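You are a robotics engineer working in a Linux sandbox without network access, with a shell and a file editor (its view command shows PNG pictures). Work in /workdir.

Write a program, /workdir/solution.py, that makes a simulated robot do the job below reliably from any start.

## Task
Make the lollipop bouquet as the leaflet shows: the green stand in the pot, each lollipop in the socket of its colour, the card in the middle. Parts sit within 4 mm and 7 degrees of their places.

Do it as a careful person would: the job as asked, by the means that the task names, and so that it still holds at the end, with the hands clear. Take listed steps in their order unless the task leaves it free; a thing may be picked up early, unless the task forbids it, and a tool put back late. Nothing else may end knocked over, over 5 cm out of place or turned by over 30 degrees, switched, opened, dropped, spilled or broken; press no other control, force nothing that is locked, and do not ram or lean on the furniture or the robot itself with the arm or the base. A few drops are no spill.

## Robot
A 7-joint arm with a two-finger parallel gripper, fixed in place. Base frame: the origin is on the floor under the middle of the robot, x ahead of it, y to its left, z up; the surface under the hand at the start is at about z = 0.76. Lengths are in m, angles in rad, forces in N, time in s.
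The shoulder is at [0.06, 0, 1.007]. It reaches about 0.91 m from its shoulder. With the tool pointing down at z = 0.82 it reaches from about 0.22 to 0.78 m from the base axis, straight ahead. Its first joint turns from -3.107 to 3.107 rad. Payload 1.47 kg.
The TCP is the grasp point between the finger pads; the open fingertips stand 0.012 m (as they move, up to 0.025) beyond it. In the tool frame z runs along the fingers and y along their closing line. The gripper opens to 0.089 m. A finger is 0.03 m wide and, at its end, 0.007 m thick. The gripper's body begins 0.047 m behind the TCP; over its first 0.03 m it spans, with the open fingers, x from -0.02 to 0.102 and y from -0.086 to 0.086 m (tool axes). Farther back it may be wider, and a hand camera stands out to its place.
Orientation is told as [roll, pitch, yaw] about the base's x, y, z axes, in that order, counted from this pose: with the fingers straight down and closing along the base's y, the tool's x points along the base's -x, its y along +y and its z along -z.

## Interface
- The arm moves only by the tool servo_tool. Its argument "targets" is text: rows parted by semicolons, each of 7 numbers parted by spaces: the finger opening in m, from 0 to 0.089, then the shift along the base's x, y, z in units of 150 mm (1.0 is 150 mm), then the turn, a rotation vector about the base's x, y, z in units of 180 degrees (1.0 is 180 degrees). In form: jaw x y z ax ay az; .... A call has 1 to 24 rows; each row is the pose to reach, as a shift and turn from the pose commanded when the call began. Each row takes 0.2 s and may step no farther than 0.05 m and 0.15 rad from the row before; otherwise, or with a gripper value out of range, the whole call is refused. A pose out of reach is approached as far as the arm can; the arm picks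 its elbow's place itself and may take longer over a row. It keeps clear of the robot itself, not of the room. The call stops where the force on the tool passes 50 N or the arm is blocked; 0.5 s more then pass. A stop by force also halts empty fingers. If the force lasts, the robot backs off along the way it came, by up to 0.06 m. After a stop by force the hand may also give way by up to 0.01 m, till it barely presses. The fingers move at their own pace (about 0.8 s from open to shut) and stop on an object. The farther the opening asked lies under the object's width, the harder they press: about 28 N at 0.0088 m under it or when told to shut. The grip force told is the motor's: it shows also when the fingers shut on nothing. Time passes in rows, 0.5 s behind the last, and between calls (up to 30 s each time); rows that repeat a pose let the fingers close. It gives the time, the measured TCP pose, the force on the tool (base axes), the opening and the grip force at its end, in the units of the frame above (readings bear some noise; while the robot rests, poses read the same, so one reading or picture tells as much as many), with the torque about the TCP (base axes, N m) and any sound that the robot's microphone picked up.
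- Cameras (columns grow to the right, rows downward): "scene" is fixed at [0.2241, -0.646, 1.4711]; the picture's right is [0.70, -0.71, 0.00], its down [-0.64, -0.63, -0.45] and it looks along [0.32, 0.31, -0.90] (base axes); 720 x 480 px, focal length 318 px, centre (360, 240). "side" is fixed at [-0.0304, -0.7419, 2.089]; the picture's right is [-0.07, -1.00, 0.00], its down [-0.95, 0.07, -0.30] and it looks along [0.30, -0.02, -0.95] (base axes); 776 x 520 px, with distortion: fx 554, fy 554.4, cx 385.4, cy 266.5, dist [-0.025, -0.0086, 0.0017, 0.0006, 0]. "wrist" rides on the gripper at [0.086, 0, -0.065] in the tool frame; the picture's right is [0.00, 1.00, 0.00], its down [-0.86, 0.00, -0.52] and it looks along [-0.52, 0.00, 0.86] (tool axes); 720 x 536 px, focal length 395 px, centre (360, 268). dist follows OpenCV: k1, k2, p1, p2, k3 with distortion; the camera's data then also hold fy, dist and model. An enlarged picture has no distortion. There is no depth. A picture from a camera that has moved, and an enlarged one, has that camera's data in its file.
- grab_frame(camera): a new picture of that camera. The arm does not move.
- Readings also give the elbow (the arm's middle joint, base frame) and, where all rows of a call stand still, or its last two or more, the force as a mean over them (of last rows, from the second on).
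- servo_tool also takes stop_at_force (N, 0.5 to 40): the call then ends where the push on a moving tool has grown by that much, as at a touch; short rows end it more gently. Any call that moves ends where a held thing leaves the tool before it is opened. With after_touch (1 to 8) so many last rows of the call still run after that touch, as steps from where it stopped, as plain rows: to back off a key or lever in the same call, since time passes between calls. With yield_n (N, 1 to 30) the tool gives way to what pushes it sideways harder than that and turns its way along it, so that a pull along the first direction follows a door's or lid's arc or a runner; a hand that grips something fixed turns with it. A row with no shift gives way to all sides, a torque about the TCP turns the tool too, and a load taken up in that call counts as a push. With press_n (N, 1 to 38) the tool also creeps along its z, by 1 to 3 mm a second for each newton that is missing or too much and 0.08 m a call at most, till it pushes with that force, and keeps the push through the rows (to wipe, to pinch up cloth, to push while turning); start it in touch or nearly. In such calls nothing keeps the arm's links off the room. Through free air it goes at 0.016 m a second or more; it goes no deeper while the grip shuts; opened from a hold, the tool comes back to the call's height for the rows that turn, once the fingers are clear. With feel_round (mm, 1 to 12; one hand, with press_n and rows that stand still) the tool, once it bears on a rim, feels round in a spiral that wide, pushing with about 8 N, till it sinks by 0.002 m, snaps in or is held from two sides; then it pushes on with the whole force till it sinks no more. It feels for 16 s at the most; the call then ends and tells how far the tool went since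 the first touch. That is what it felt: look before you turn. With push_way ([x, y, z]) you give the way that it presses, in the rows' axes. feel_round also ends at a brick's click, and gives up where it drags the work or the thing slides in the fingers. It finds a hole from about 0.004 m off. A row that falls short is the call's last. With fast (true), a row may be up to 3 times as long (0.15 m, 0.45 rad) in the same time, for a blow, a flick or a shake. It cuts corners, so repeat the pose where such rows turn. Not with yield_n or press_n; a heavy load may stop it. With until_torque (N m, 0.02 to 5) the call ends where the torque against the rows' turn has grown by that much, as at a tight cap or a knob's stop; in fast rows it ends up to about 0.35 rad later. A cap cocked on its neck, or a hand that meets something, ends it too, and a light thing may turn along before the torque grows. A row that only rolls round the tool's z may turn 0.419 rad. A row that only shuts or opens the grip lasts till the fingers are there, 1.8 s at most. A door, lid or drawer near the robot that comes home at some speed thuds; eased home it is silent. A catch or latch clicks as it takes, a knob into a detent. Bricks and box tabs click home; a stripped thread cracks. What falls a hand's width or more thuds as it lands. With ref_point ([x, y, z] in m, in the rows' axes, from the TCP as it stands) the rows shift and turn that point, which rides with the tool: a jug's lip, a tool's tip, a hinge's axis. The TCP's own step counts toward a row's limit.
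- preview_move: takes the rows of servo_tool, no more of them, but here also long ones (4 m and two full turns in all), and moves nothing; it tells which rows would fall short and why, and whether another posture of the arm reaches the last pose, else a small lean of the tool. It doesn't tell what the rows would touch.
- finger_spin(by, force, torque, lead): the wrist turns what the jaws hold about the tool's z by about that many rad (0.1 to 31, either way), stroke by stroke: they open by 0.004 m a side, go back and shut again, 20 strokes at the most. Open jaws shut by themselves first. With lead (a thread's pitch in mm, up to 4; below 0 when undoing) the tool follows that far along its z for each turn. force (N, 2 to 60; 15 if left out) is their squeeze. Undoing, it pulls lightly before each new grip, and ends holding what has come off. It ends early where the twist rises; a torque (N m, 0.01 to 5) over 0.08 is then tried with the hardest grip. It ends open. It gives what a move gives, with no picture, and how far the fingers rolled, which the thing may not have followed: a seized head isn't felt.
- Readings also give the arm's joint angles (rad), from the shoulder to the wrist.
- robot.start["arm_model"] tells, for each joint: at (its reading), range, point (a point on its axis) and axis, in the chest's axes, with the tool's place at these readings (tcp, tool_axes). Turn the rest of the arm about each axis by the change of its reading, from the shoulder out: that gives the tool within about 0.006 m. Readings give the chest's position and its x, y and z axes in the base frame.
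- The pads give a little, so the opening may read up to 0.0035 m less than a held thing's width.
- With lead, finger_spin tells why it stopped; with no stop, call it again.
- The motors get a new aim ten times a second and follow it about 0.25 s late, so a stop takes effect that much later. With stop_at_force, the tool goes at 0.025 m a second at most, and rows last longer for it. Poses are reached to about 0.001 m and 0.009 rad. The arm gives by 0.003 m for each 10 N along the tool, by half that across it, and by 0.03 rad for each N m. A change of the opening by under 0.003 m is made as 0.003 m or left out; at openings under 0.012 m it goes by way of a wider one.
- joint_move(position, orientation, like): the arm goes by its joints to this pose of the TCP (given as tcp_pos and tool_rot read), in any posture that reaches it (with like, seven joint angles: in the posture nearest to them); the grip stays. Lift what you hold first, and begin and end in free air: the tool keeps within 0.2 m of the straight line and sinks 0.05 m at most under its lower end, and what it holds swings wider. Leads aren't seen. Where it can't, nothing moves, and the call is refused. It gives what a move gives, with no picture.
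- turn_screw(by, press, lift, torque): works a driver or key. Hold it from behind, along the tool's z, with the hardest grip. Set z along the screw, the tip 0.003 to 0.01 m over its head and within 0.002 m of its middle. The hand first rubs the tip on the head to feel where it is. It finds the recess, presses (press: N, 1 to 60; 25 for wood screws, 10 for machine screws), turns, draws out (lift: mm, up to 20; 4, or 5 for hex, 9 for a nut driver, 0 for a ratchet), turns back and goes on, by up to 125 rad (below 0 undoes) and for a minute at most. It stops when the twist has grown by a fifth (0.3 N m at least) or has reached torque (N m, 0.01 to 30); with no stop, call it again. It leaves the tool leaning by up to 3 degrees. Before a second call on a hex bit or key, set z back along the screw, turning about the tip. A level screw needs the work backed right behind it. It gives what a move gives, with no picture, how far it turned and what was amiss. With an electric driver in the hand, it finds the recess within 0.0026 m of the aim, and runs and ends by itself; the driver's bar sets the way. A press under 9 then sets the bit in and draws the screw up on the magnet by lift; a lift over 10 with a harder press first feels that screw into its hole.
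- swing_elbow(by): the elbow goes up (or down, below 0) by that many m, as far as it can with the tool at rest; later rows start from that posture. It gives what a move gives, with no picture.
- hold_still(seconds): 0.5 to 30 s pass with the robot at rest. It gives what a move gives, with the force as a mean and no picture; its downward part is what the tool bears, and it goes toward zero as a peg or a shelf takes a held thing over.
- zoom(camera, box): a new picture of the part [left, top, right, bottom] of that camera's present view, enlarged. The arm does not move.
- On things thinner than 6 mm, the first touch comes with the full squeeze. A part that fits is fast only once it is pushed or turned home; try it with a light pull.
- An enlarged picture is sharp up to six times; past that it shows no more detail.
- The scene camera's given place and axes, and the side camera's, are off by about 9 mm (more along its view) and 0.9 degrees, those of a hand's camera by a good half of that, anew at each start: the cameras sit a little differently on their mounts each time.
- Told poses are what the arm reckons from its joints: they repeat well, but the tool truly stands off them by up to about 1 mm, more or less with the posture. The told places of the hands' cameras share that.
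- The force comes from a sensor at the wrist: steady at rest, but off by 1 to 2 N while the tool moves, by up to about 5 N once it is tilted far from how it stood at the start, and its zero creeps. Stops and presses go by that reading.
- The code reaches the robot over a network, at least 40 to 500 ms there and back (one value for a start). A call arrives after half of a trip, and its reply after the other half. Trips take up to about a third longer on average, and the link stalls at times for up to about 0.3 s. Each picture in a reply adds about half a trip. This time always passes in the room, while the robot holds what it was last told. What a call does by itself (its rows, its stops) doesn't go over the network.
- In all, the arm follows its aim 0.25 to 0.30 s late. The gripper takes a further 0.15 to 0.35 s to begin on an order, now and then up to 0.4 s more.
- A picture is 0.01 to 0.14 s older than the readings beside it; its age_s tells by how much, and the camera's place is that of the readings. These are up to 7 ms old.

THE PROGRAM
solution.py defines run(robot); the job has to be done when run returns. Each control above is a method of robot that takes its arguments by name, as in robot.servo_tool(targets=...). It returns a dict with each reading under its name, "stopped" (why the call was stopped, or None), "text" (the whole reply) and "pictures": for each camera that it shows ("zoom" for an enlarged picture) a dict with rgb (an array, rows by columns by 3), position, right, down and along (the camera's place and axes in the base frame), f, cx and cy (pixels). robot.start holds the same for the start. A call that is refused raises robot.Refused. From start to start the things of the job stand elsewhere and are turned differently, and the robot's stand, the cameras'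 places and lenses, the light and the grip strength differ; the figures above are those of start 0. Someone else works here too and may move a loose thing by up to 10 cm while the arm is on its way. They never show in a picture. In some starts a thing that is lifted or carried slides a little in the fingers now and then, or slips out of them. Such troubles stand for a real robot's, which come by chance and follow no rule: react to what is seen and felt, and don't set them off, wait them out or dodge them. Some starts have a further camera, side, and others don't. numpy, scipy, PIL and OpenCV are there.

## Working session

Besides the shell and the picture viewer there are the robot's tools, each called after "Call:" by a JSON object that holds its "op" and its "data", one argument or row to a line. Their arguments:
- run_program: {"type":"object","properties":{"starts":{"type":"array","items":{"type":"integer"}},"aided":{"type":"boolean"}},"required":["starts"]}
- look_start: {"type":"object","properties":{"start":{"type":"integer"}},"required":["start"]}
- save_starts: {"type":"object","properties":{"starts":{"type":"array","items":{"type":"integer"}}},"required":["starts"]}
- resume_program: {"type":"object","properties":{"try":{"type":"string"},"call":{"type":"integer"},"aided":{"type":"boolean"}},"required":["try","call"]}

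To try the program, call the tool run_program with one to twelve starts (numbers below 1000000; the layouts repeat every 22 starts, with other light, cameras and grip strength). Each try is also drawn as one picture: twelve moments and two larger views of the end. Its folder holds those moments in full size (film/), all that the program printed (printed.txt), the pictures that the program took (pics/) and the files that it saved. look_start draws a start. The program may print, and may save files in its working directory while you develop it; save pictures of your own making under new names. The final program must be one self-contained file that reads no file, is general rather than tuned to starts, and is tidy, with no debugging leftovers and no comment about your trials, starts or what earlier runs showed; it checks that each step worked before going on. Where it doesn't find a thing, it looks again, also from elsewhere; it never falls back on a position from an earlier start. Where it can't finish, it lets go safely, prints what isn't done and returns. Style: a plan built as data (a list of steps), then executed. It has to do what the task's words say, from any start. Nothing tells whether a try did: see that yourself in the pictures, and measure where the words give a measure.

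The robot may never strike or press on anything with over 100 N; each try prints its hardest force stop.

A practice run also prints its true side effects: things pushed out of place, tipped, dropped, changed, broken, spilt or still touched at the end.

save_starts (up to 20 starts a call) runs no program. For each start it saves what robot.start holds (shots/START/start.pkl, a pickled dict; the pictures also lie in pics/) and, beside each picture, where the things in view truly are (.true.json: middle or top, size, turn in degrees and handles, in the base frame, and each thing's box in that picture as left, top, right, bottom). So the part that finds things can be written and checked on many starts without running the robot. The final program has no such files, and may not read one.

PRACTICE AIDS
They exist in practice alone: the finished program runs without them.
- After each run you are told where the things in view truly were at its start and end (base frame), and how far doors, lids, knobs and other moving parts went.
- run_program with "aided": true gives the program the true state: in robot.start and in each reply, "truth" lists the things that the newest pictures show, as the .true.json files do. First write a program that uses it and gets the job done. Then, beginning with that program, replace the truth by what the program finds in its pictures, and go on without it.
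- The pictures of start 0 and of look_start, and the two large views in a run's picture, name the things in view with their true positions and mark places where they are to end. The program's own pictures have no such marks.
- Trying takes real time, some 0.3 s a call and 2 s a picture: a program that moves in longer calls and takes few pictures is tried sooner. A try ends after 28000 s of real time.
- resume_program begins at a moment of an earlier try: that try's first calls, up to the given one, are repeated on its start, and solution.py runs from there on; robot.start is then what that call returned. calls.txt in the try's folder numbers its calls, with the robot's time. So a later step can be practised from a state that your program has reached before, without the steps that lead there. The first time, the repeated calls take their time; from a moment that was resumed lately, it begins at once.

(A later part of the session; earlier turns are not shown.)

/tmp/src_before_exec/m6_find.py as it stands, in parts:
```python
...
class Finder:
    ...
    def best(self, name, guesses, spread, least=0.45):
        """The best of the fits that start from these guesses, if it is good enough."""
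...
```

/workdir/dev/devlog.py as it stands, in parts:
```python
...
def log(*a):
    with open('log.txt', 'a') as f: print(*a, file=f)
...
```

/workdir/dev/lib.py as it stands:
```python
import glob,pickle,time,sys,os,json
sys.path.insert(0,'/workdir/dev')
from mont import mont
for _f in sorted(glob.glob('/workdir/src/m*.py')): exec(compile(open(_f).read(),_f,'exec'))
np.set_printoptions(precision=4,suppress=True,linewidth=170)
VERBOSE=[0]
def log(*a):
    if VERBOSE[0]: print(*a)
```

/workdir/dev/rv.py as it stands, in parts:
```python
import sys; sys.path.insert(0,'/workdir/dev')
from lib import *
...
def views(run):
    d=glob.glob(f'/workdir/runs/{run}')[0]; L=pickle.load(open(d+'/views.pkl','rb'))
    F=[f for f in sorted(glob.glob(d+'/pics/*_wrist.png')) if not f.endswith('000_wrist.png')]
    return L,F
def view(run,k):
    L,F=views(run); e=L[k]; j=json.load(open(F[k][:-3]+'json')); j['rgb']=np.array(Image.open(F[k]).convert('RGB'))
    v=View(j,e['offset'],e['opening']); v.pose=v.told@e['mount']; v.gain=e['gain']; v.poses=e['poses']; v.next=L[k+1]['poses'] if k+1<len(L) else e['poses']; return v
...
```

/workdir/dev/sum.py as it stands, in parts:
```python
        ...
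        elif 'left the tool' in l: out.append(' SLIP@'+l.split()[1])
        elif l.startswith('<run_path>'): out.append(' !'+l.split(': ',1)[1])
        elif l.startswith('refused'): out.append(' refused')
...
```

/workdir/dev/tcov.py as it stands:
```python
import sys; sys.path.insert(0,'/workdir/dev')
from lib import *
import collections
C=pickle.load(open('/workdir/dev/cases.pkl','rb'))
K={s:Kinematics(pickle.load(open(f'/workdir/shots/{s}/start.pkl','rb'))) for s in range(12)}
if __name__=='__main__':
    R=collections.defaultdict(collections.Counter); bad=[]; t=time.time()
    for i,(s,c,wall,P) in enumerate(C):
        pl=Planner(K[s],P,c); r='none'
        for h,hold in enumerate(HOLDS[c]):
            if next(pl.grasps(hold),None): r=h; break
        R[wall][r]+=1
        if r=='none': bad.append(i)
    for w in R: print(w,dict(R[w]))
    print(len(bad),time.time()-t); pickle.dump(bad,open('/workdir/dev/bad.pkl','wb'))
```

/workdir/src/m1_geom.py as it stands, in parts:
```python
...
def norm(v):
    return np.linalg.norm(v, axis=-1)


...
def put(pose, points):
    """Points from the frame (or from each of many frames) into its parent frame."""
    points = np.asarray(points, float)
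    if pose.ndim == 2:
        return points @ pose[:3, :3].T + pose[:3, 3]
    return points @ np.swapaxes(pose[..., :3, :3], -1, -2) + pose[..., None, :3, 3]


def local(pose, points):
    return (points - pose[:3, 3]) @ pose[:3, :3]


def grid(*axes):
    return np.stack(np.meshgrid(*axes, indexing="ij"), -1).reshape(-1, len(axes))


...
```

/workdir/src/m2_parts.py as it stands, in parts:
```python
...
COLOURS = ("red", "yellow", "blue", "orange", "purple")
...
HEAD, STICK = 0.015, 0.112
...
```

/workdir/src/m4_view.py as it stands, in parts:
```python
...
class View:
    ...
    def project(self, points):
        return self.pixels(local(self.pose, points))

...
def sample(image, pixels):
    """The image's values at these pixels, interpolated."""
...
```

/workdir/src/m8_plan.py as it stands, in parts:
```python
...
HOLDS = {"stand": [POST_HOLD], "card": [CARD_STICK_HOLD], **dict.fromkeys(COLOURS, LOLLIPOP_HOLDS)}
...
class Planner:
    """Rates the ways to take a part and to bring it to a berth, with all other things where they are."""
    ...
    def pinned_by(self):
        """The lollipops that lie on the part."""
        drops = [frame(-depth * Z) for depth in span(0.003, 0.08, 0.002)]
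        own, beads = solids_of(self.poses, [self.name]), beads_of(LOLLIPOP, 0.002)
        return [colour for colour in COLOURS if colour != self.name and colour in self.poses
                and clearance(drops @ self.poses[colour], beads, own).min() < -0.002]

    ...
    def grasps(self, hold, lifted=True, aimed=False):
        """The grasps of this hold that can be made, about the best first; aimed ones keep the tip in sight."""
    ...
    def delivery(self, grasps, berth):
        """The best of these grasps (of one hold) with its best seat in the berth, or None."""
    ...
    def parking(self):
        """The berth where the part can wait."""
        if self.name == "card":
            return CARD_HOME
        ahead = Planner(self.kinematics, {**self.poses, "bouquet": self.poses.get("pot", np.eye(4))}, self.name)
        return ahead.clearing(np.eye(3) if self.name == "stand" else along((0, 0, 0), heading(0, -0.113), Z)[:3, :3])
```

Call:
{"op": "run_program", "data": {
  "starts": [3,28,25,9,23,47]
}}

```text
start 3: the program ran to its end; ended at 1087 s after 472 calls; force stops 0; side effects: none; picture: runs/018_start3/film.png
truly, at the start (base frame, m): pink flower pot middle [0.383, -0.535, 0.802], turned 58.0 degrees; green stand middle [0.156, -0.663, 0.801], turned -12.0 degrees; red lollipop middle [0.643, -0.425, 0.773], turned -7.0 degrees; yellow lollipop middle [0.622, -0.511, 0.78], turned 129.0 degrees; blue lollipop middle [0.587, -0.51, 0.777], turned 175.0 degrees; orange lollipop middle [0.357, -0.402, 0.777], turned -107.0 degrees; purple lollipop middle [0.465, -0.328, 0.778], turned -42.0 degrees; round greeting card middle [0.237, -0.776, 0.867], turned -135.0 degrees
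truly, at the end (base frame, m): pink flower pot middle [0.383, -0.535, 0.802], turned 58.0 degrees; green stand middle [0.383, -0.535, 0.851], turned -122.0 degrees; red lollipop middle [0.347, -0.513, 0.888], turned -139.0 degrees; yellow lollipop middle [0.351, -0.563, 0.888], turned 153.0 degrees; blue lollipop middle [0.4, -0.575, 0.888], turned 79.0 degrees; orange lollipop middle [0.426, -0.532, 0.888], turned -53.0 degrees; purple lollipop middle [0.393, -0.493, 0.888], turned -83.0 degrees; round greeting card middle [0.384, -0.535, 0.917], turned -122.0 degrees; grey work board middle [0.364, -0.562, 0.764], turned -135.0 degrees; lollipop holder middle [0.499, -0.428, 0.784], turned -135.0 degrees; leaflet middle [0.518, -0.796, 0.893], turned -135.0 degrees
truly, parts that move: upper blank right front tab turns from 90 (shut) to 0 (open) degrees: -0 at the start, -0 to -0 on the way, -0 at the end; lower blank right front tab turns from 90 (shut) to 0 (open) degrees: -0 at the start, -0 to -0 on the way, -0 at the end
Trouble with the yellow lollipop in its socket: the fingers missed the yellow.
Trouble with the yellow lollipop within reach: no grasp was found.
Trouble with the yellow lollipop within reach: no grasp was found.
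Trouble with the purple lollipop within reach: no grasp was found.
The bouquet is done.

start 28: the program ran to its end; ended at 520 s after 313 calls; force stops 0; side effects: none; picture: runs/018_start28/film.png
truly, at the start (base frame, m): pink flower pot middle [0.425, -0.485, 0.802], turned 132.0 degrees; green stand middle [0.214, -0.607, 0.801], turned -8.0 degrees; red lollipop middle [0.328, -0.382, 0.773], turned 57.0 degrees; yellow lollipop middle [0.75, -0.311, 0.769], turned 39.0 degrees; blue lollipop middle [0.497, -0.317, 0.778], turned 128.0 degrees; orange lollipop middle [0.352, -0.547, 0.778], turned -157.0 degrees; purple lollipop middle [0.296, -0.498, 0.778], turned 4.0 degrees; round greeting card middle [0.291, -0.724, 0.867], turned -133.0 degrees; grey work board middle [0.41, -0.505, 0.764], turned -133.0 degrees; card holder middle [0.29, -0.722, 0.784], turned -133.0 degrees; lollipop holder middle [0.54, -0.366, 0.784], turned -133.0 degrees
truly, at the end (base frame, m): pink flower pot middle [0.425, -0.485, 0.802], turned 132.0 degrees; green stand middle [0.426, -0.485, 0.851], turned -138.0 degrees; red lollipop middle [0.397, -0.453, 0.888], turned 101.0 degrees; yellow lollipop middle [0.387, -0.503, 0.888], turned 125.0 degrees; blue lollipop middle [0.43, -0.528, 0.888], turned 167.0 degrees; orange lollipop middle [0.468, -0.493, 0.888], turned -26.0 degrees; purple lollipop middle [0.447, -0.448, 0.888], turned -32.0 degrees; round greeting card middle [0.426, -0.485, 0.917], turned -138.0 degrees; grey work board middle [0.41, -0.505, 0.764], turned -133.0 degrees; lollipop holder middle [0.54, -0.366, 0.784], turned -133.0 degrees; leaflet middle [0.583, -0.714, 0.893], turned -134.0 degrees
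truly, parts that move: upper blank right front tab turns from 90 (shut) to 0 (open) degrees: -0 at the start, -0 to -0 on the way, -0 at the end; lower blank right front tab turns from 90 (shut) to 0 (open) degrees: -0 at the start, -0 to -0 on the way, -0 at the end
The bouquet is done.

start 25: the program ran to its end; ended at 728 s after 383 calls; force stops 0; side effects: none; picture: runs/018_start25/film.png
truly, at the start (base frame, m): pink flower pot middle [0.383, -0.535, 0.802], turned 58.0 degrees; green stand middle [0.156, -0.663, 0.801], turned -12.0 degrees; red lollipop middle [0.643, -0.424, 0.773], turned -7.0 degrees; yellow lollipop middle [0.63, -0.517, 0.774], turned 138.0 degrees; blue lollipop middle [0.587, -0.509, 0.777], turned 175.0 degrees; orange lollipop middle [0.357, -0.402, 0.777], turned -107.0 degrees; purple lollipop middle [0.465, -0.328, 0.778], turned -42.0 degrees; round greeting card middle [0.237, -0.776, 0.867], turned -135.0 degrees
truly, at the end (base frame, m): pink flower pot middle [0.383, -0.535, 0.802], turned 58.0 degrees; green stand middle [0.383, -0.535, 0.851], turned -122.0 degrees; red lollipop middle [0.346, -0.512, 0.888], turned -86.0 degrees; yellow lollipop middle [0.35, -0.563, 0.888], turned 50.0 degrees; blue lollipop middle [0.399, -0.574, 0.888], turned -7.0 degrees; orange lollipop middle [0.426, -0.531, 0.888], turned -56.0 degrees; purple lollipop middle [0.393, -0.493, 0.888], turned 179.0 degrees; round greeting card middle [0.383, -0.535, 0.917], turned -121.0 degrees; grey work board middle [0.364, -0.562, 0.764], turned -135.0 degrees; lollipop holder middle [0.499, -0.428, 0.784], turned -135.0 degrees; leaflet middle [0.518, -0.796, 0.893], turned -135.0 degrees
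truly, parts that move: upper blank right front tab turns from 90 (shut) to 0 (open) degrees: -0 at the start, -0 to -0 on the way, -0 at the end; lower blank right front tab turns from 90 (shut) to 0 (open) degrees: -0 at the start, -0 to -0 on the way, -0 at the end
Trouble with the purple lollipop in its socket: the purple left the fingers.
The bouquet is done.

start 9: the program ran to its end; ended at 618 s after 318 calls; force stops 0; side effects: none; picture: runs/018_start9/film.png
truly, at the start (base frame, m): pink flower pot middle [0.496, 0.197, 0.802], turned 146.0 degrees; green stand middle [0.656, 0.112, 0.801], turned -33.0 degrees; red lollipop middle [0.396, 0.121, 0.774], turned 70.0 degrees; yellow lollipop middle [0.378, 0.222, 0.788], turned -131.0 degrees; blue lollipop middle [0.526, 0.431, 0.794], turned 15.0 degrees; orange lollipop middle [0.331, 0.237, 0.778], turned 52.0 degrees; purple lollipop middle [0.338, 0.499, 0.769], turned -28.0 degrees; round greeting card middle [0.741, 0.061, 0.867], turned -45.0 degrees; lollipop holder middle [0.392, 0.322, 0.784], turned -45.0 degrees; grey work board middle [0.527, 0.187, 0.764], turned -45.0 degrees
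truly, at the end (base frame, m): pink flower pot middle [0.497, 0.197, 0.802], turned 146.0 degrees; green stand middle [0.497, 0.197, 0.851], turned -34.0 degrees; red lollipop middle [0.473, 0.161, 0.888], turned -26.0 degrees; yellow lollipop middle [0.523, 0.164, 0.888], turned -88.0 degrees; blue lollipop middle [0.537, 0.211, 0.888], turned 124.0 degrees; orange lollipop middle [0.495, 0.24, 0.888], turned 12.0 degrees; purple lollipop middle [0.455, 0.209, 0.888], turned 153.0 degrees; round greeting card middle [0.496, 0.198, 0.917], turned -34.0 degrees; grey work board middle [0.527, 0.187, 0.764], turned -45.0 degrees; lollipop holder middle [0.392, 0.322, 0.784], turned -45.0 degrees; leaflet middle [0.753, 0.343, 0.893], turned -45.0 degrees
truly, parts that move: upper blank right front tab turns from 90 (shut) to 0 (open) degrees: -0 at the start, -0 to -0 on the way, -0 at the end
The bouquet is done.

start 23: the program ran to its end; ended at 639 s after 364 calls; force stops 0; side effects: none; picture: runs/018_start23/film.png
truly, at the start (base frame, m): pink flower pot middle [0.362, -0.569, 0.802], turned 127.0 degrees; green stand middle [0.141, -0.674, 0.801], turned 106.0 degrees; red lollipop middle [0.522, -0.28, 0.774], turned 148.0 degrees; yellow lollipop middle [0.254, -0.529, 0.777], turned 31.0 degrees; blue lollipop middle [0.427, -0.47, 0.778], turned 41.0 degrees; orange lollipop middle [0.296, -0.468, 0.777], turned -147.0 degrees; purple lollipop middle [0.628, -0.407, 0.774], turned -45.0 degrees; round greeting card middle [0.247, -0.768, 0.867], turned -135.0 degrees; lollipop holder middle [0.508, -0.419, 0.784], turned -135.0 degrees; grey work board middle [0.373, -0.554, 0.764], turned -135.0 degrees
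truly, at the end (base frame, m): pink flower pot middle [0.362, -0.569, 0.802], turned 126.0 degrees; green stand middle [0.362, -0.569, 0.851], turned -144.0 degrees; red lollipop middle [0.337, -0.534, 0.888], turned 150.0 degrees; yellow lollipop middle [0.321, -0.583, 0.888], turned 119.0 degrees; blue lollipop middle [0.363, -0.612, 0.888], turned 149.0 degrees; orange lollipop middle [0.403, -0.582, 0.888], turned 82.0 degrees; purple lollipop middle [0.387, -0.534, 0.888], turned -65.0 degrees; round greeting card middle [0.362, -0.57, 0.917], turned -143.0 degrees; grey work board middle [0.373, -0.554, 0.764], turned -135.0 degrees; lollipop holder middle [0.508, -0.419, 0.784], turned -135.0 degrees; leaflet middle [0.545, -0.746, 0.893], turned -135.0 degrees; card holder middle [0.247, -0.765, 0.784], turned -135.0 degrees
Trouble with the green stand in the pot: the stand left the fingers.
Trouble with the green stand in the pot: the stand left the fingers.
The bouquet is done.

start 47: the program ran to its end; ended at 1268 s after 488 calls; force stops 0; side effects: none; picture: runs/018_start47/film.png
truly, at the start (base frame, m): pink flower pot middle [0.383, -0.535, 0.802], turned 58.0 degrees; green stand middle [0.156, -0.663, 0.801], turned -12.0 degrees; red lollipop middle [0.643, -0.424, 0.773], turned -7.0 degrees; yellow lollipop middle [0.622, -0.511, 0.78], turned 129.0 degrees; blue lollipop middle [0.587, -0.509, 0.777], turned 175.0 degrees; orange lollipop middle [0.357, -0.402, 0.777], turned -107.0 degrees; purple lollipop middle [0.465, -0.328, 0.778], turned -42.0 degrees; round greeting card middle [0.237, -0.776, 0.867], turned -135.0 degrees; lollipop holder middle [0.499, -0.428, 0.784], turned -135.0 degrees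; grey work board middle [0.364, -0.562, 0.764], turned -135.0 degrees; gift with a red bow middle [0.755, -0.532, 0.859], turned -134.0 degrees
truly, at the end (base frame, m): pink flower pot middle [0.383, -0.535, 0.802], turned 58.0 degrees; green stand middle [0.383, -0.536, 0.851], turned -122.0 degrees; red lollipop middle [0.346, -0.513, 0.888], turned -135.0 degrees; yellow lollipop middle [0.599, -0.575, 0.769], turned 134.0 degrees; blue lollipop middle [0.399, -0.575, 0.888], turned 81.0 degrees; orange lollipop middle [0.426, -0.532, 0.888], turned -54.0 degrees; purple lollipop middle [0.393, -0.494, 0.888], turned -85.0 degrees; round greeting card middle [0.237, -0.777, 0.867], turned -135.0 degrees; grey work board middle [0.364, -0.562, 0.764], turned -135.0 degrees; lollipop holder middle [0.499, -0.428, 0.784], turned -135.0 degrees; leaflet middle [0.518, -0.796, 0.893], turned -135.0 degrees
truly, parts that move: upper blank right front tab turns from 90 (shut) to 0 (open) degrees: -0 at the start, -0 to -0 on the way, -0 at the end
Trouble with the yellow lollipop in its socket: the fingers missed the yellow.
Trouble with the yellow lollipop in its socket: the fingers missed the yellow.
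Trouble with the yellow lollipop in its socket: no grasp was found.
Trouble with the yellow lollipop in its socket: no grasp was found.
Trouble with the yellow lollipop in its socket: the fingers missed the yellow.
Trouble with the yellow lollipop in its socket: no grasp was found.
Trouble with the yellow lollipop in its socket: the yellow has moved.
Trouble with the yellow lollipop in its socket: no grasp was found.
Trouble with the yellow lollipop in its socket: no grasp was found.
Trouble with the yellow lollipop in its socket: no grasp was found.
Not done: the yellow lollipop in its socket; the card in the middle; the card facing the red lollipop.
```

```bash
cd /workdir && python3 dev/sum.py '018*'
```

```text
018_start23  | yellow>board h1 0.41/1.62 ok | orange>board h0 1.0/3.48 ok | stand>pot h1 1.0/3.88 SLIP@147.2 !the stand left the fingers | stand>pot h1 1.0/3.87 SLIP@195.9 !the stand left the fingers | stand>pot h1 1.0/3.87 ok | yellow>stand h0 0.88/3.66 ok | blue>stand h0 0.21/2.99 ok | orange>stand h0 1.0/3.85 turned7.2 ok | red>stand h0 0.11/1.72 ok | purple>stand h0 0.32/1.42 ok | card>stand h1 1.0/3.06 ok | turn -35.6
018_start25  | red>board h0 1.0/3.91 ok | blue>board h0 0.32/2.79 ok | shove yellow 0.19 [84. -5.  0.] | yellow>board h1 0.43/0.31 ok | stand>pot h1 1.0/3.81 ok | red>stand h0 1.0/3.82 ok | yellow>stand h0 1.0/3.88 refused ok | blue>stand h0 1.0/3.91 refused ok | orange>stand h0 1.0/3.1 ok | purple>stand h0 0.16/2.99 SLIP@529.1 !the purple left the fingers | purple>stand h0 0.05/1.5 ok | card>stand h1 1.0/3.21 ok | turn -37.2
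018_start28  | blue>board h0 0.25/0.58 ok | orange>board h1 0.3/1.97 ok | stand>pot h1 1.0/3.8 ok | red>stand h0 0.08/2.21 refit:stand,0.51,12 ok | blue>stand h0 0.84/3.68 ok | orange>stand h0 0.47/2.65 ok | purple>stand h0 0.76/3.0 ok | yellow>board h1 0.4/1.56 ok | yellow>stand h0 1.0/3.74 ok | card>stand h1 1.0/3.09 ok | turn -36.0
018_start3  | stand>pot h1 1.0/3.82 ok | red>stand h0 1.0/3.89 ok | orange>stand h0 1.0/3.1 ok | purple>stand h0 0.15/2.98 ok | blue>board h0 0.31/2.91 ok | blue>stand h0 0.87/3.72 ok | yellow>board h1 0.71/-1.02 refit:yellow,0.59,51 !the fingers missed the yellow | shove yellow 0.0 [-84. -11.   0.] refit:yellow,0.55,45 !no grasp was found !no grasp was found | shove yellow 0.01 [45. -7.  0.] refit:yellow,0.75,5 | shove yellow 0.03 [79. -1.  0.] | shove yellow 0.14 [-78. -17.   0.] | yellow>board h1 0.14/-0.94 ok | yellow>stand h0 0.9/3.76 ok | card>stand h1 1.0/3.16 ok | turn -42.4 refit:card,0.59,78 !no grasp was found
018_start47  | stand>pot h1 1.0/3.81 ok | red>stand h0 1.0/3.89 ok | orange>stand h0 1.0/3.1 ok | purple>stand h0 0.16/2.98 ok | blue>board h0 0.3/2.91 ok | blue>stand h0 0.97/3.65 refit:stand,0.0,1 ok | yellow>board h1 0.85/-1.09 !the fingers missed the yellow | shove yellow 0.05 [37. -9.  0.] | shove yellow 0.0 [66.  1.  0.] | shove yellow 0.03 [31.  3.  0.] | shove yellow 0.08 [19. 24.  0.] | yellow>board h0 0.03/-1.51 refit:yellow,0.51,113 refit:yellow,0.5,102 refit:yellow,0.48,98 !the fingers missed the yellow !no grasp was found !no grasp was found | yellow>board h0 0.0/-3.56 refit:yellow,0.5,113 refit:yellow,0.5,109 refit:yellow,0.46,100 !the fingers missed the yellow !no grasp was found | yellow>board h0 0.02/-1.84 refit:yellow,0.58,97 !the yellow has moved !no grasp was found !no grasp was found !no grasp was found
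018_start9  | blue>board h1 0.57/0.19 ok | stand>pot h1 1.0/3.87 ok | red>stand h0 0.46/3.16 ok | blue>stand h0 1.0/3.93 ok | yellow>board h0 0.28/-0.04 turned3.6 ok | orange>stand h0 0.09/1.33 ok | purple>board h1 0.99/2.22 ok | yellow>stand h0 1.0/3.8 ok | purple>stand h0 1.0/3.87 ok | card>stand h1 1.0/3.07 ok | turn -34.5
```

```bash
cd /workdir && cat > dev/t9.py <<'E'
import sys; sys.path.insert(0,'/workdir/dev')
from rv import *
run,c=sys.argv[1:3]; L,F=views(run); k=0; last=None
for l in open(f'runs/{run}/log.txt'):
    if l.startswith('  picture'):
        k=int(l.split()[1]); P=L[k]['poses']
        if c in P and 'board' in P:
            p=(local(P['board'],put(P[c],[[0,0,0],[0,0,STICK]]))*1e3).round()
            if last is None or abs(p-last).max()>2: print('   ',k,p.ravel()); last=p
    elif l.startswith('==') and c in l or l.startswith('<run_path'): print(k,l.strip()[:90])
    elif l.startswith('    .') and 'stopped' in l: print('     ',k,l.strip()[:170])
E
python3 dev/t9.py 018_start47 yellow | head -70
```

```text
    6 [-266.  150.   14. -155.  141.    9.]
52 == carry yellow board 1 0.01 0.85 -1.09
    54 [-265.  151.   14. -153.  145.    9.]
55 <run_path>.Lost: the fingers missed the yellow
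61 == shove yellow 0.05 [37. -9.  0.]
    62 [-265.  150.   14. -155.  148.   -5.]
      64 . 453.8 [ 652.4 -455.9  803.9] 0.0 22.5 [-1.  -0.2  1.1] stopped in row 9: the force on the tool changed by as much as was asked; the commanded pose now lies on the row's
70 == shove yellow 0.0 [66.  1.  0.]
    71 [-252.  152.   13. -142.  150.   -5.]
79 == shove yellow 0.03 [31.  3.  0.]
    80 [-215.  160.    7. -104.  171.   -5.]
88 == shove yellow 0.08 [19. 24.  0.]
    89 [-204.  169.    6.  -93.  176.   -4.]
97 == carry yellow board 0 0.036 0.03 -1.51
    98 [-188.  173.   11.  -78.  169.  -10.]
    99 [-189.  176.   11.  -79.  168.  -10.]
100 <run_path>.Lost: the fingers missed the yellow
106 <run_path>.Trouble: no grasp was found
    107 [-188.  173.   11.  -78.  169.  -10.]
112 <run_path>.Trouble: no grasp was found
118 == carry yellow board 0 0.036 0.0 -3.56
    120 [-189.  177.   12.  -79.  168.  -10.]
121 <run_path>.Lost: the fingers missed the yellow
127 <run_path>.Trouble: no grasp was found
133 == carry yellow board 0 0.036 0.02 -1.84
    134 [-193.  176.   12.  -83.  168.   -9.]
134 <run_path>.Lost: the yellow has moved
    135 [-203.  178.   12.  -93.  173.  -10.]
140 <run_path>.Trouble: no grasp was found
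    141 [-204.  179.    7.  -93.  168.   -6.]
146 <run_path>.Trouble: no grasp was found
152 <run_path>.Trouble: no grasp was found
```

```bash
cd /workdir && rm -f pics/a.png; python3 dev/rv.py 018_start47 53 54 55 64 73 91 99 100 135 o; grep -n "refit yellow\|track" runs/018_start47/log.txt | sed -n '60,70p'; grep -n "find yellow\|found yellow" runs/018_start47/log.txt | sed -n '8,40p' | cut -d: -f2 | tr '\n' ';'
```

```text
437:    track 0.85 0.86 78 78 0.3
443:    track 0.83 0.82 91 91 0.0
445:    track 0.75 0.75 149 149 0.1
451:    track 0.7 0.83 94 92 2.9
465:    track 0.68 0.68 76 76 0.8
466:  refit yellow 0.68 76 [-0.  -0.8  0.8] [1.5 0.  0. ]
469:    track 0.69 0.69 131 132 0.9
470:  refit yellow 0.69 54 [-0.1 -0.2  0. ] [-0.  -0.1 -0. ]
474:    track 0.67 0.69 177 178 2.5
475:  refit yellow 0.6 45 [-0.2 -0.1 -0.3] [ 0.1 -0.2  0. ]
609:    track 0.86 0.87 115 115 1.0
  find yellow 0.53 485 0.53;  find yellow 0.23 331 0.0;  find yellow 0.83 463 0.8;found yellow [-251.9  152.    13.3];  find yellow 0.43 497 0.0;  find yellow 0.24 331 0.0;  find yellow 0.86 468 1.0;found yellow [-215.1  160.1    7.1];  find yellow 0.56 428 0.51;  find yellow 0.21 322 0.0;  find yellow 0.77 445 0.91;found yellow [-204.4  169.1    6.2];  find yellow 0.49 382 0.66;  find yellow 0.21 314 0.0;  find yellow 0.52 523 0.83;  find yellow 0.48 275 0.54;  find yellow 0.4 320 0.83;found yellow [-188.2  172.8   11. ];  find yellow 0.51 522 0.63;  find yellow 0.22 318 0.0;  find yellow 0.53 530 0.82;  find yellow 0.39 314 0.85;  find yellow 0.48 270 0.53;found yellow [-188.2  172.6   10.9];  find yellow 0.52 522 0.8;  find yellow 0.2 315 0.0;  find yellow 0.52 522 0.8;  find yellow 0.33 219 0.86;  find yellow 0.41 307 0.81;found yellow [-188.2  172.9   10.4];  find yellow 0.53 524 0.85;  find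 yellow 0.2 325 0.0;  find yellow 0.53 525 0.84;
```

View /workdir/pics/a.png

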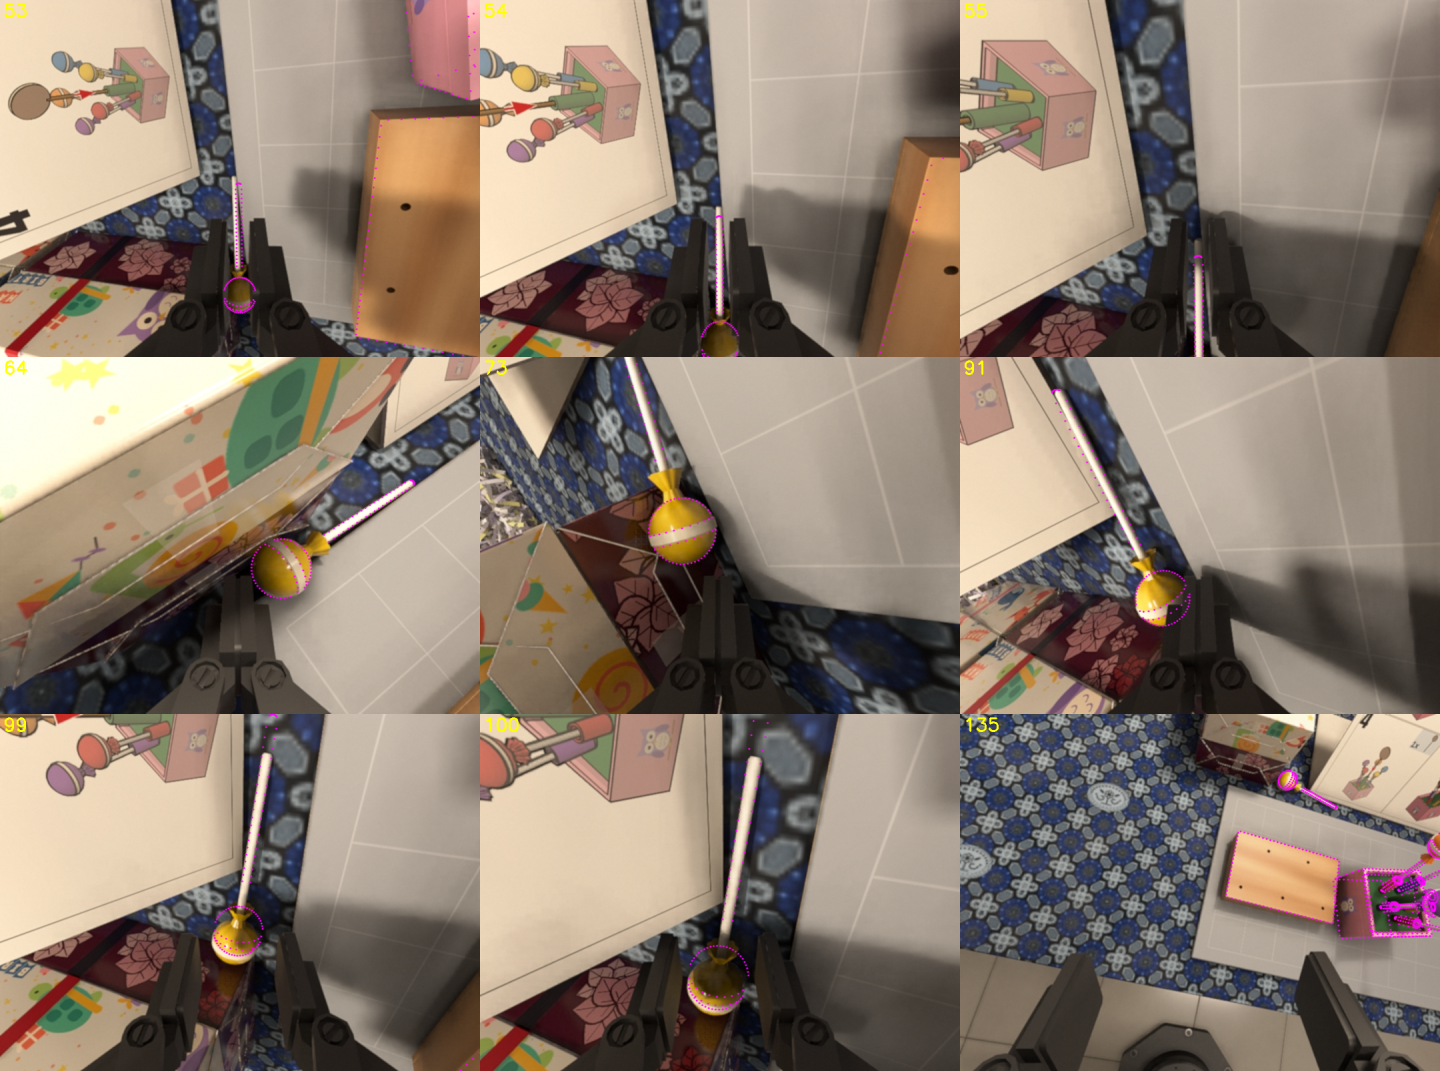

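```bash
cd /workdir && python3 dev/t9.py 018_start3 yellow | cut -c1-120 | head -30;  python3 dev/t9.py 018_start25 yellow | cut -c1-120| head -8; cat > dev/t6.py <<'E'
import sys; sys.path.insert(0,'/workdir/dev')
from tcov import *
from rv import views
L,F=views('018_start47')
for k in (6,34):
    P=L[k]['poses']; pl=Planner(K[3],P,'yellow'); print(k,[c for c in COLOURS if P[c][2,3]>.9],[(c,Planner(K[3],P,c).pinned_by()) for c in ('red','blue','yellow')])
    b=pl.parking()
    for h in HOLDS['yellow'][2:]:
        G=list(itertools.islice(pl.grasps(h),4)); d=G and pl.delivery(G,b); print(h.solid,h.tight,[round(g.room,2) for g in G],d and d.merit, G and (P['board'][:3,:3].T@G[0].tool[:3,2], local(P['yellow'],put(G[0].tool,[0,0,.02]))))
E
python3 dev/t6.py
```

```text
    6 [-266.  150.   14. -155.  141.    8.]
      35 . 209.9 [ 411.4 -476.2  939. ] 0.0301 27.7 [0.2 0.9 1.6] stopped in row 21: the force on the tool changed by as
51 == carry yellow board 1 0.01 0.71 -1.02
    54 [-265.  151.   14. -154.  144.    8.]
54 <run_path>.Lost: the fingers missed the yellow
60 == shove yellow 0.0 [-84. -11.   0.]
    61 [-266.  150.   15. -155.  147.   -5.]
69 <run_path>.Trouble: no grasp was found
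    70 [-282.  153.   12. -196.  155.   84.]
75 <run_path>.Trouble: no grasp was found
81 == shove yellow 0.01 [45. -7.  0.]
      84 . 602.9 [ 672.1 -440.7  806.1] 0.0 22.3 [-1.  -1.  -0.1] stopped in row 7: the force on the tool changed by as 
90 == shove yellow 0.03 [79. -1.  0.]
    91 [-272.  154.   12. -166.  184.   -5.]
99 == shove yellow 0.14 [-78. -17.   0.]
    100 [-211.  162.    6. -100.  173.   -6.]
108 == carry yellow board 1 0.01 0.14 -0.94
    109 [-219.  173.    6. -119.  122.    4.]
    113 [-220.  161.   84. -121.  110.   83.]
    114 [ 140. -110.   14.  236.  -54.    2.]
114 == carry yellow stand 0 0.046 0.9 3.76
    119 [ 141. -110.   93.  237.  -54.   82.]
    120 [ 64. -29. 249.  33. -26. 142.]
    121 [ 32. -11. 201.   2.  -8.  93.]
    122 [ 22.  -9. 165.  -8.  -8.  57.]
    133 [ 25. -11. 166.  -7.  -9.  59.]
138 <run_path>.Trouble: no grasp was found
    6 [-268.  150.   14. -158.  163.   -6.]
17 == shove yellow 0.19 [84. -5.  0.]
26 == carry yellow board 1 0.01 0.43 0.31
    27 [-214.  162.    7. -103.  173.   -6.]
    31 [-214.  165.   85. -103.  173.   75.]
    32 [139. -73.  14. 139.  38.   2.]
48 == carry yellow stand 0 0.046 1.0 3.88
    53 [138. -72.  93. 139.  39.  82.]
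6 [] [('red', []), ('blue', ['yellow']), ('yellow', [])]
1 False [] [] []
0 True [] [] []
1 True [np.float64(0.44), np.float64(0.38), np.float64(0.41), np.float64(0.4)] None (array([-0.5016,  0.3831, -0.7756]), array([0.0068, 0.0029, 0.056 ]))
34 ['red', 'orange'] [('red', []), ('blue', ['yellow']), ('yellow', [])]
1 False [] [] []
0 True [] [] []
1 True [np.float64(0.2), np.float64(0.2), np.float64(0.18), np.float64(0.16)] -0.4458493205386763 (array([-0.2092,  0.4964, -0.8425]), array([0.0033, 0.0019, 0.052 ]))
```

```bash
cd /workdir && grep -n "purple" runs/018_start3/log.txt | tail -14 | cut -c1-120; grep -h -A3 "^refused" runs/018_start25/log.txt | cut -c1-250 | head -8; grep -h "^route" runs/018*/log.txt | awk '{print $2}' | sort -n | uniq -c | head -8;  grep -h -B3 -A1 "left the tool" runs/018_start23/log.txt runs/018_start25/log.txt | cut -c1-130
```

```text
1177:found purple [-82.  -36.3 164.5]
1424:  find purple 0.79 198 1.0
1425:found purple [-81.4 -36.  164.6]
1529:  find purple 0.75 199 1.0
1530:  find purple 0.73 199 1.0
1532:  find purple 0.69 209 1.0
1533:  find purple 0.79 50 0.51
1534:found purple [-681.3  297.4  140.5]
1637:  find purple 0.0 1 0.0
1638:  find purple 0.71 368 0.99
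1640:  find purple 0.71 367 1.0
1641:  find purple 0.46 326 0.99
1642:found purple [-82.3 -35.8 164.7]
1643:  seat purple [ 1.4  0.1 -0.2] [-0.6 -2.   0. ]
refused it found no way there; nothing moved
    . 405.5 [ 308.1 -580.  1085.2] 0.03 27.8 [0.3 0.1 0.6]  
jump off by 0.04 
    . 407.0 [ 348.3 -559.4 1042.8] 0.03 27.8 [ 0.2 -0.3  0. ]  
--
refused it found no way there; nothing moved
    . 445.9 [ 357.3 -590.7 1037.8] 0.0308 27.8 [ 0.2 -0.2  0.8]  
jump off by 0.0 
      1 -6
      1 -4
      1 -2
      2 -1
      5 0
     22 1
     17 2
     71 3
    track 0.85 0.84 671 671 0.0
  refit stand 0.85 175 [-0.  -0.1 -0.1] [-0.  0.  0.]
    . 144.7 [ 140.9 -673.9  837.6] 0.017 28.2 [ 0.3 -0.5 -0.2]  
    . 147.2 [ 141.8 -674.6  890.1] 0.0065 0.0 [ 0.5 -0.6 -0.3] stopped in row 11: the held thing left the tool; the commanded pose
Traceback (most recent call last):
--
    track 0.8 0.81 686 686 0.0
  refit stand 0.8 182 [ 0.1 -0.1 -0.5] [-0.1  0.  -0.1]
    . 194.2 [ 142.2 -674.7  838.2] 0.018 28.1 [ 0.1 -0.9  0.2]  
    . 195.9 [ 142.  -674.3  868.2] 0.0047 0.0 [ 0.  -0.9 -0.3] stopped in row 6: the held thing left the tool; the commanded pose 
Traceback (most recent call last):
--
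    track 0.81 0.83 358 355 1.5
  refit purple 0.81 120 [-0.5 -0.  -0. ] [0.  0.2 0. ]
    . 526.7 [ 426.1 -364.6  799.2] 0.03 28.1 [ 0.6 -0.1  0.9]  
    . 529.1 [ 426.  -364.8  848.1] 0.0179 0.1 [0.5 0.4 0.6] stopped in row 10: the held thing left the tool; the commanded pose is
Traceback (most recent call last):
```

```bash
cd /workdir && rm -f pics/a.png && cat > dev/t10.py <<'E'
import sys; sys.path.insert(0,'/workdir/dev')
from rv import *
out={1:[],-1:[]}
for d in sorted(glob.glob('/workdir/runs/01[678]*')):
    run=d.split('/')[-1]; L,F=views(run); best={}
    for k in range(7,min(len(L),len(F))-1):
        P=L[k+1]['poses']
        if 'card' not in P or len(L[k]['load']): continue
        e=local(P['card'],L[k]['pose'][:3,3]); s=int(np.sign(e[1])); q=abs(e[1])/norm(e)**2
        seen=local(L[k]['pose'],P['card'][:3,3]); u=seen[:2]/max(seen[2],1e-3)
        if abs(u[0])<.75 and -.55<u[1]<.15 and q>best.get(s,(0,0))[0]: best[s]=(q,k)
    for s,(q,k) in best.items(): out[s].append((q,run,k))
rows=[]
for s in (1,-1):
    ims=[]
    for q,run,k in sorted(out[s])[::-1][:8]:
        v=view(run,k); g=grid(np.linspace(-.04,.07,220),np.linspace(-.04,.04,160)); p=np.c_[g[:,1]*s*-1,np.full(len(g),.002*s),g[:,0]]
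        ims.append(np.uint8(np.clip(sample(v.smooth*v.gain,v.project(put(v.next['card'],p))),0,255)).reshape(220,160,3))
        hsv=cv2.cvtColor(np.float32(ims[-1])/255,cv2.COLOR_RGB2HSV)
        print(s,run,k,round(q,1),'face',hsv[34:44,75:85].reshape(-1,3).mean(0).round(2),'stick',hsv[160:200,78:82].reshape(-1,3).mean(0).round(2))
    rows.append(np.hstack(ims+[ims[0]*0]*(8-len(ims))))
Image.fromarray(np.vstack(rows)).save('pics/a.png')
E
python3 dev/t10.py
```

```text
1 017_start7 43 5.0 face [40.48  0.14  0.71] stick [35.33  0.43  0.58]
1 018_start25 98 3.8 face [23.35  0.35  0.68] stick [34.65  0.42  0.51]
1 018_start23 92 3.7 face [24.46  0.33  0.61] stick [33.26  0.38  0.43]
1 017_start10 74 3.6 face [37.58  0.15  0.69] stick [34.51  0.42  0.47]
1 018_start3 131 3.6 face [31.19  0.21  0.75] stick [34.15  0.42  0.54]
1 017_start22 74 3.6 face [35.92  0.18  0.65] stick [35.35  0.42  0.44]
1 016_start5 67 3.6 face [41.4   0.14  0.66] stick [35.36  0.41  0.46]
1 018_start9 80 3.6 face [39.88  0.14  0.79] stick [36.06  0.41  0.54]
-1 016_start6 76 2.8 face [81.98  0.03  0.65] stick [41.48  0.07  0.75]
-1 018_start3 141 2.5 face [42.6   0.12  0.91] stick [34.65  0.43  0.63]
-1 017_start22 78 2.2 face [48.94  0.1   0.83] stick [35.51  0.43  0.57]
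-1 018_start9 79 1.5 face [21.32  0.22  0.7 ] stick [30.4   0.41  0.4 ]
-1 017_start8 80 0.2 face [305.72   0.1    0.61] stick [18.52  0.21  0.68]
-1 016_start1 53 0.2 face [33.19  0.09  0.58] stick [33.56  0.42  0.41]
-1 017_start7 88 0.2 face [41.39  0.12  0.54] stick [32.2   0.39  0.45]
-1 018_start25 101 0.1 face [40.52  0.05  0.76] stick [24.18  0.24  0.53]
```

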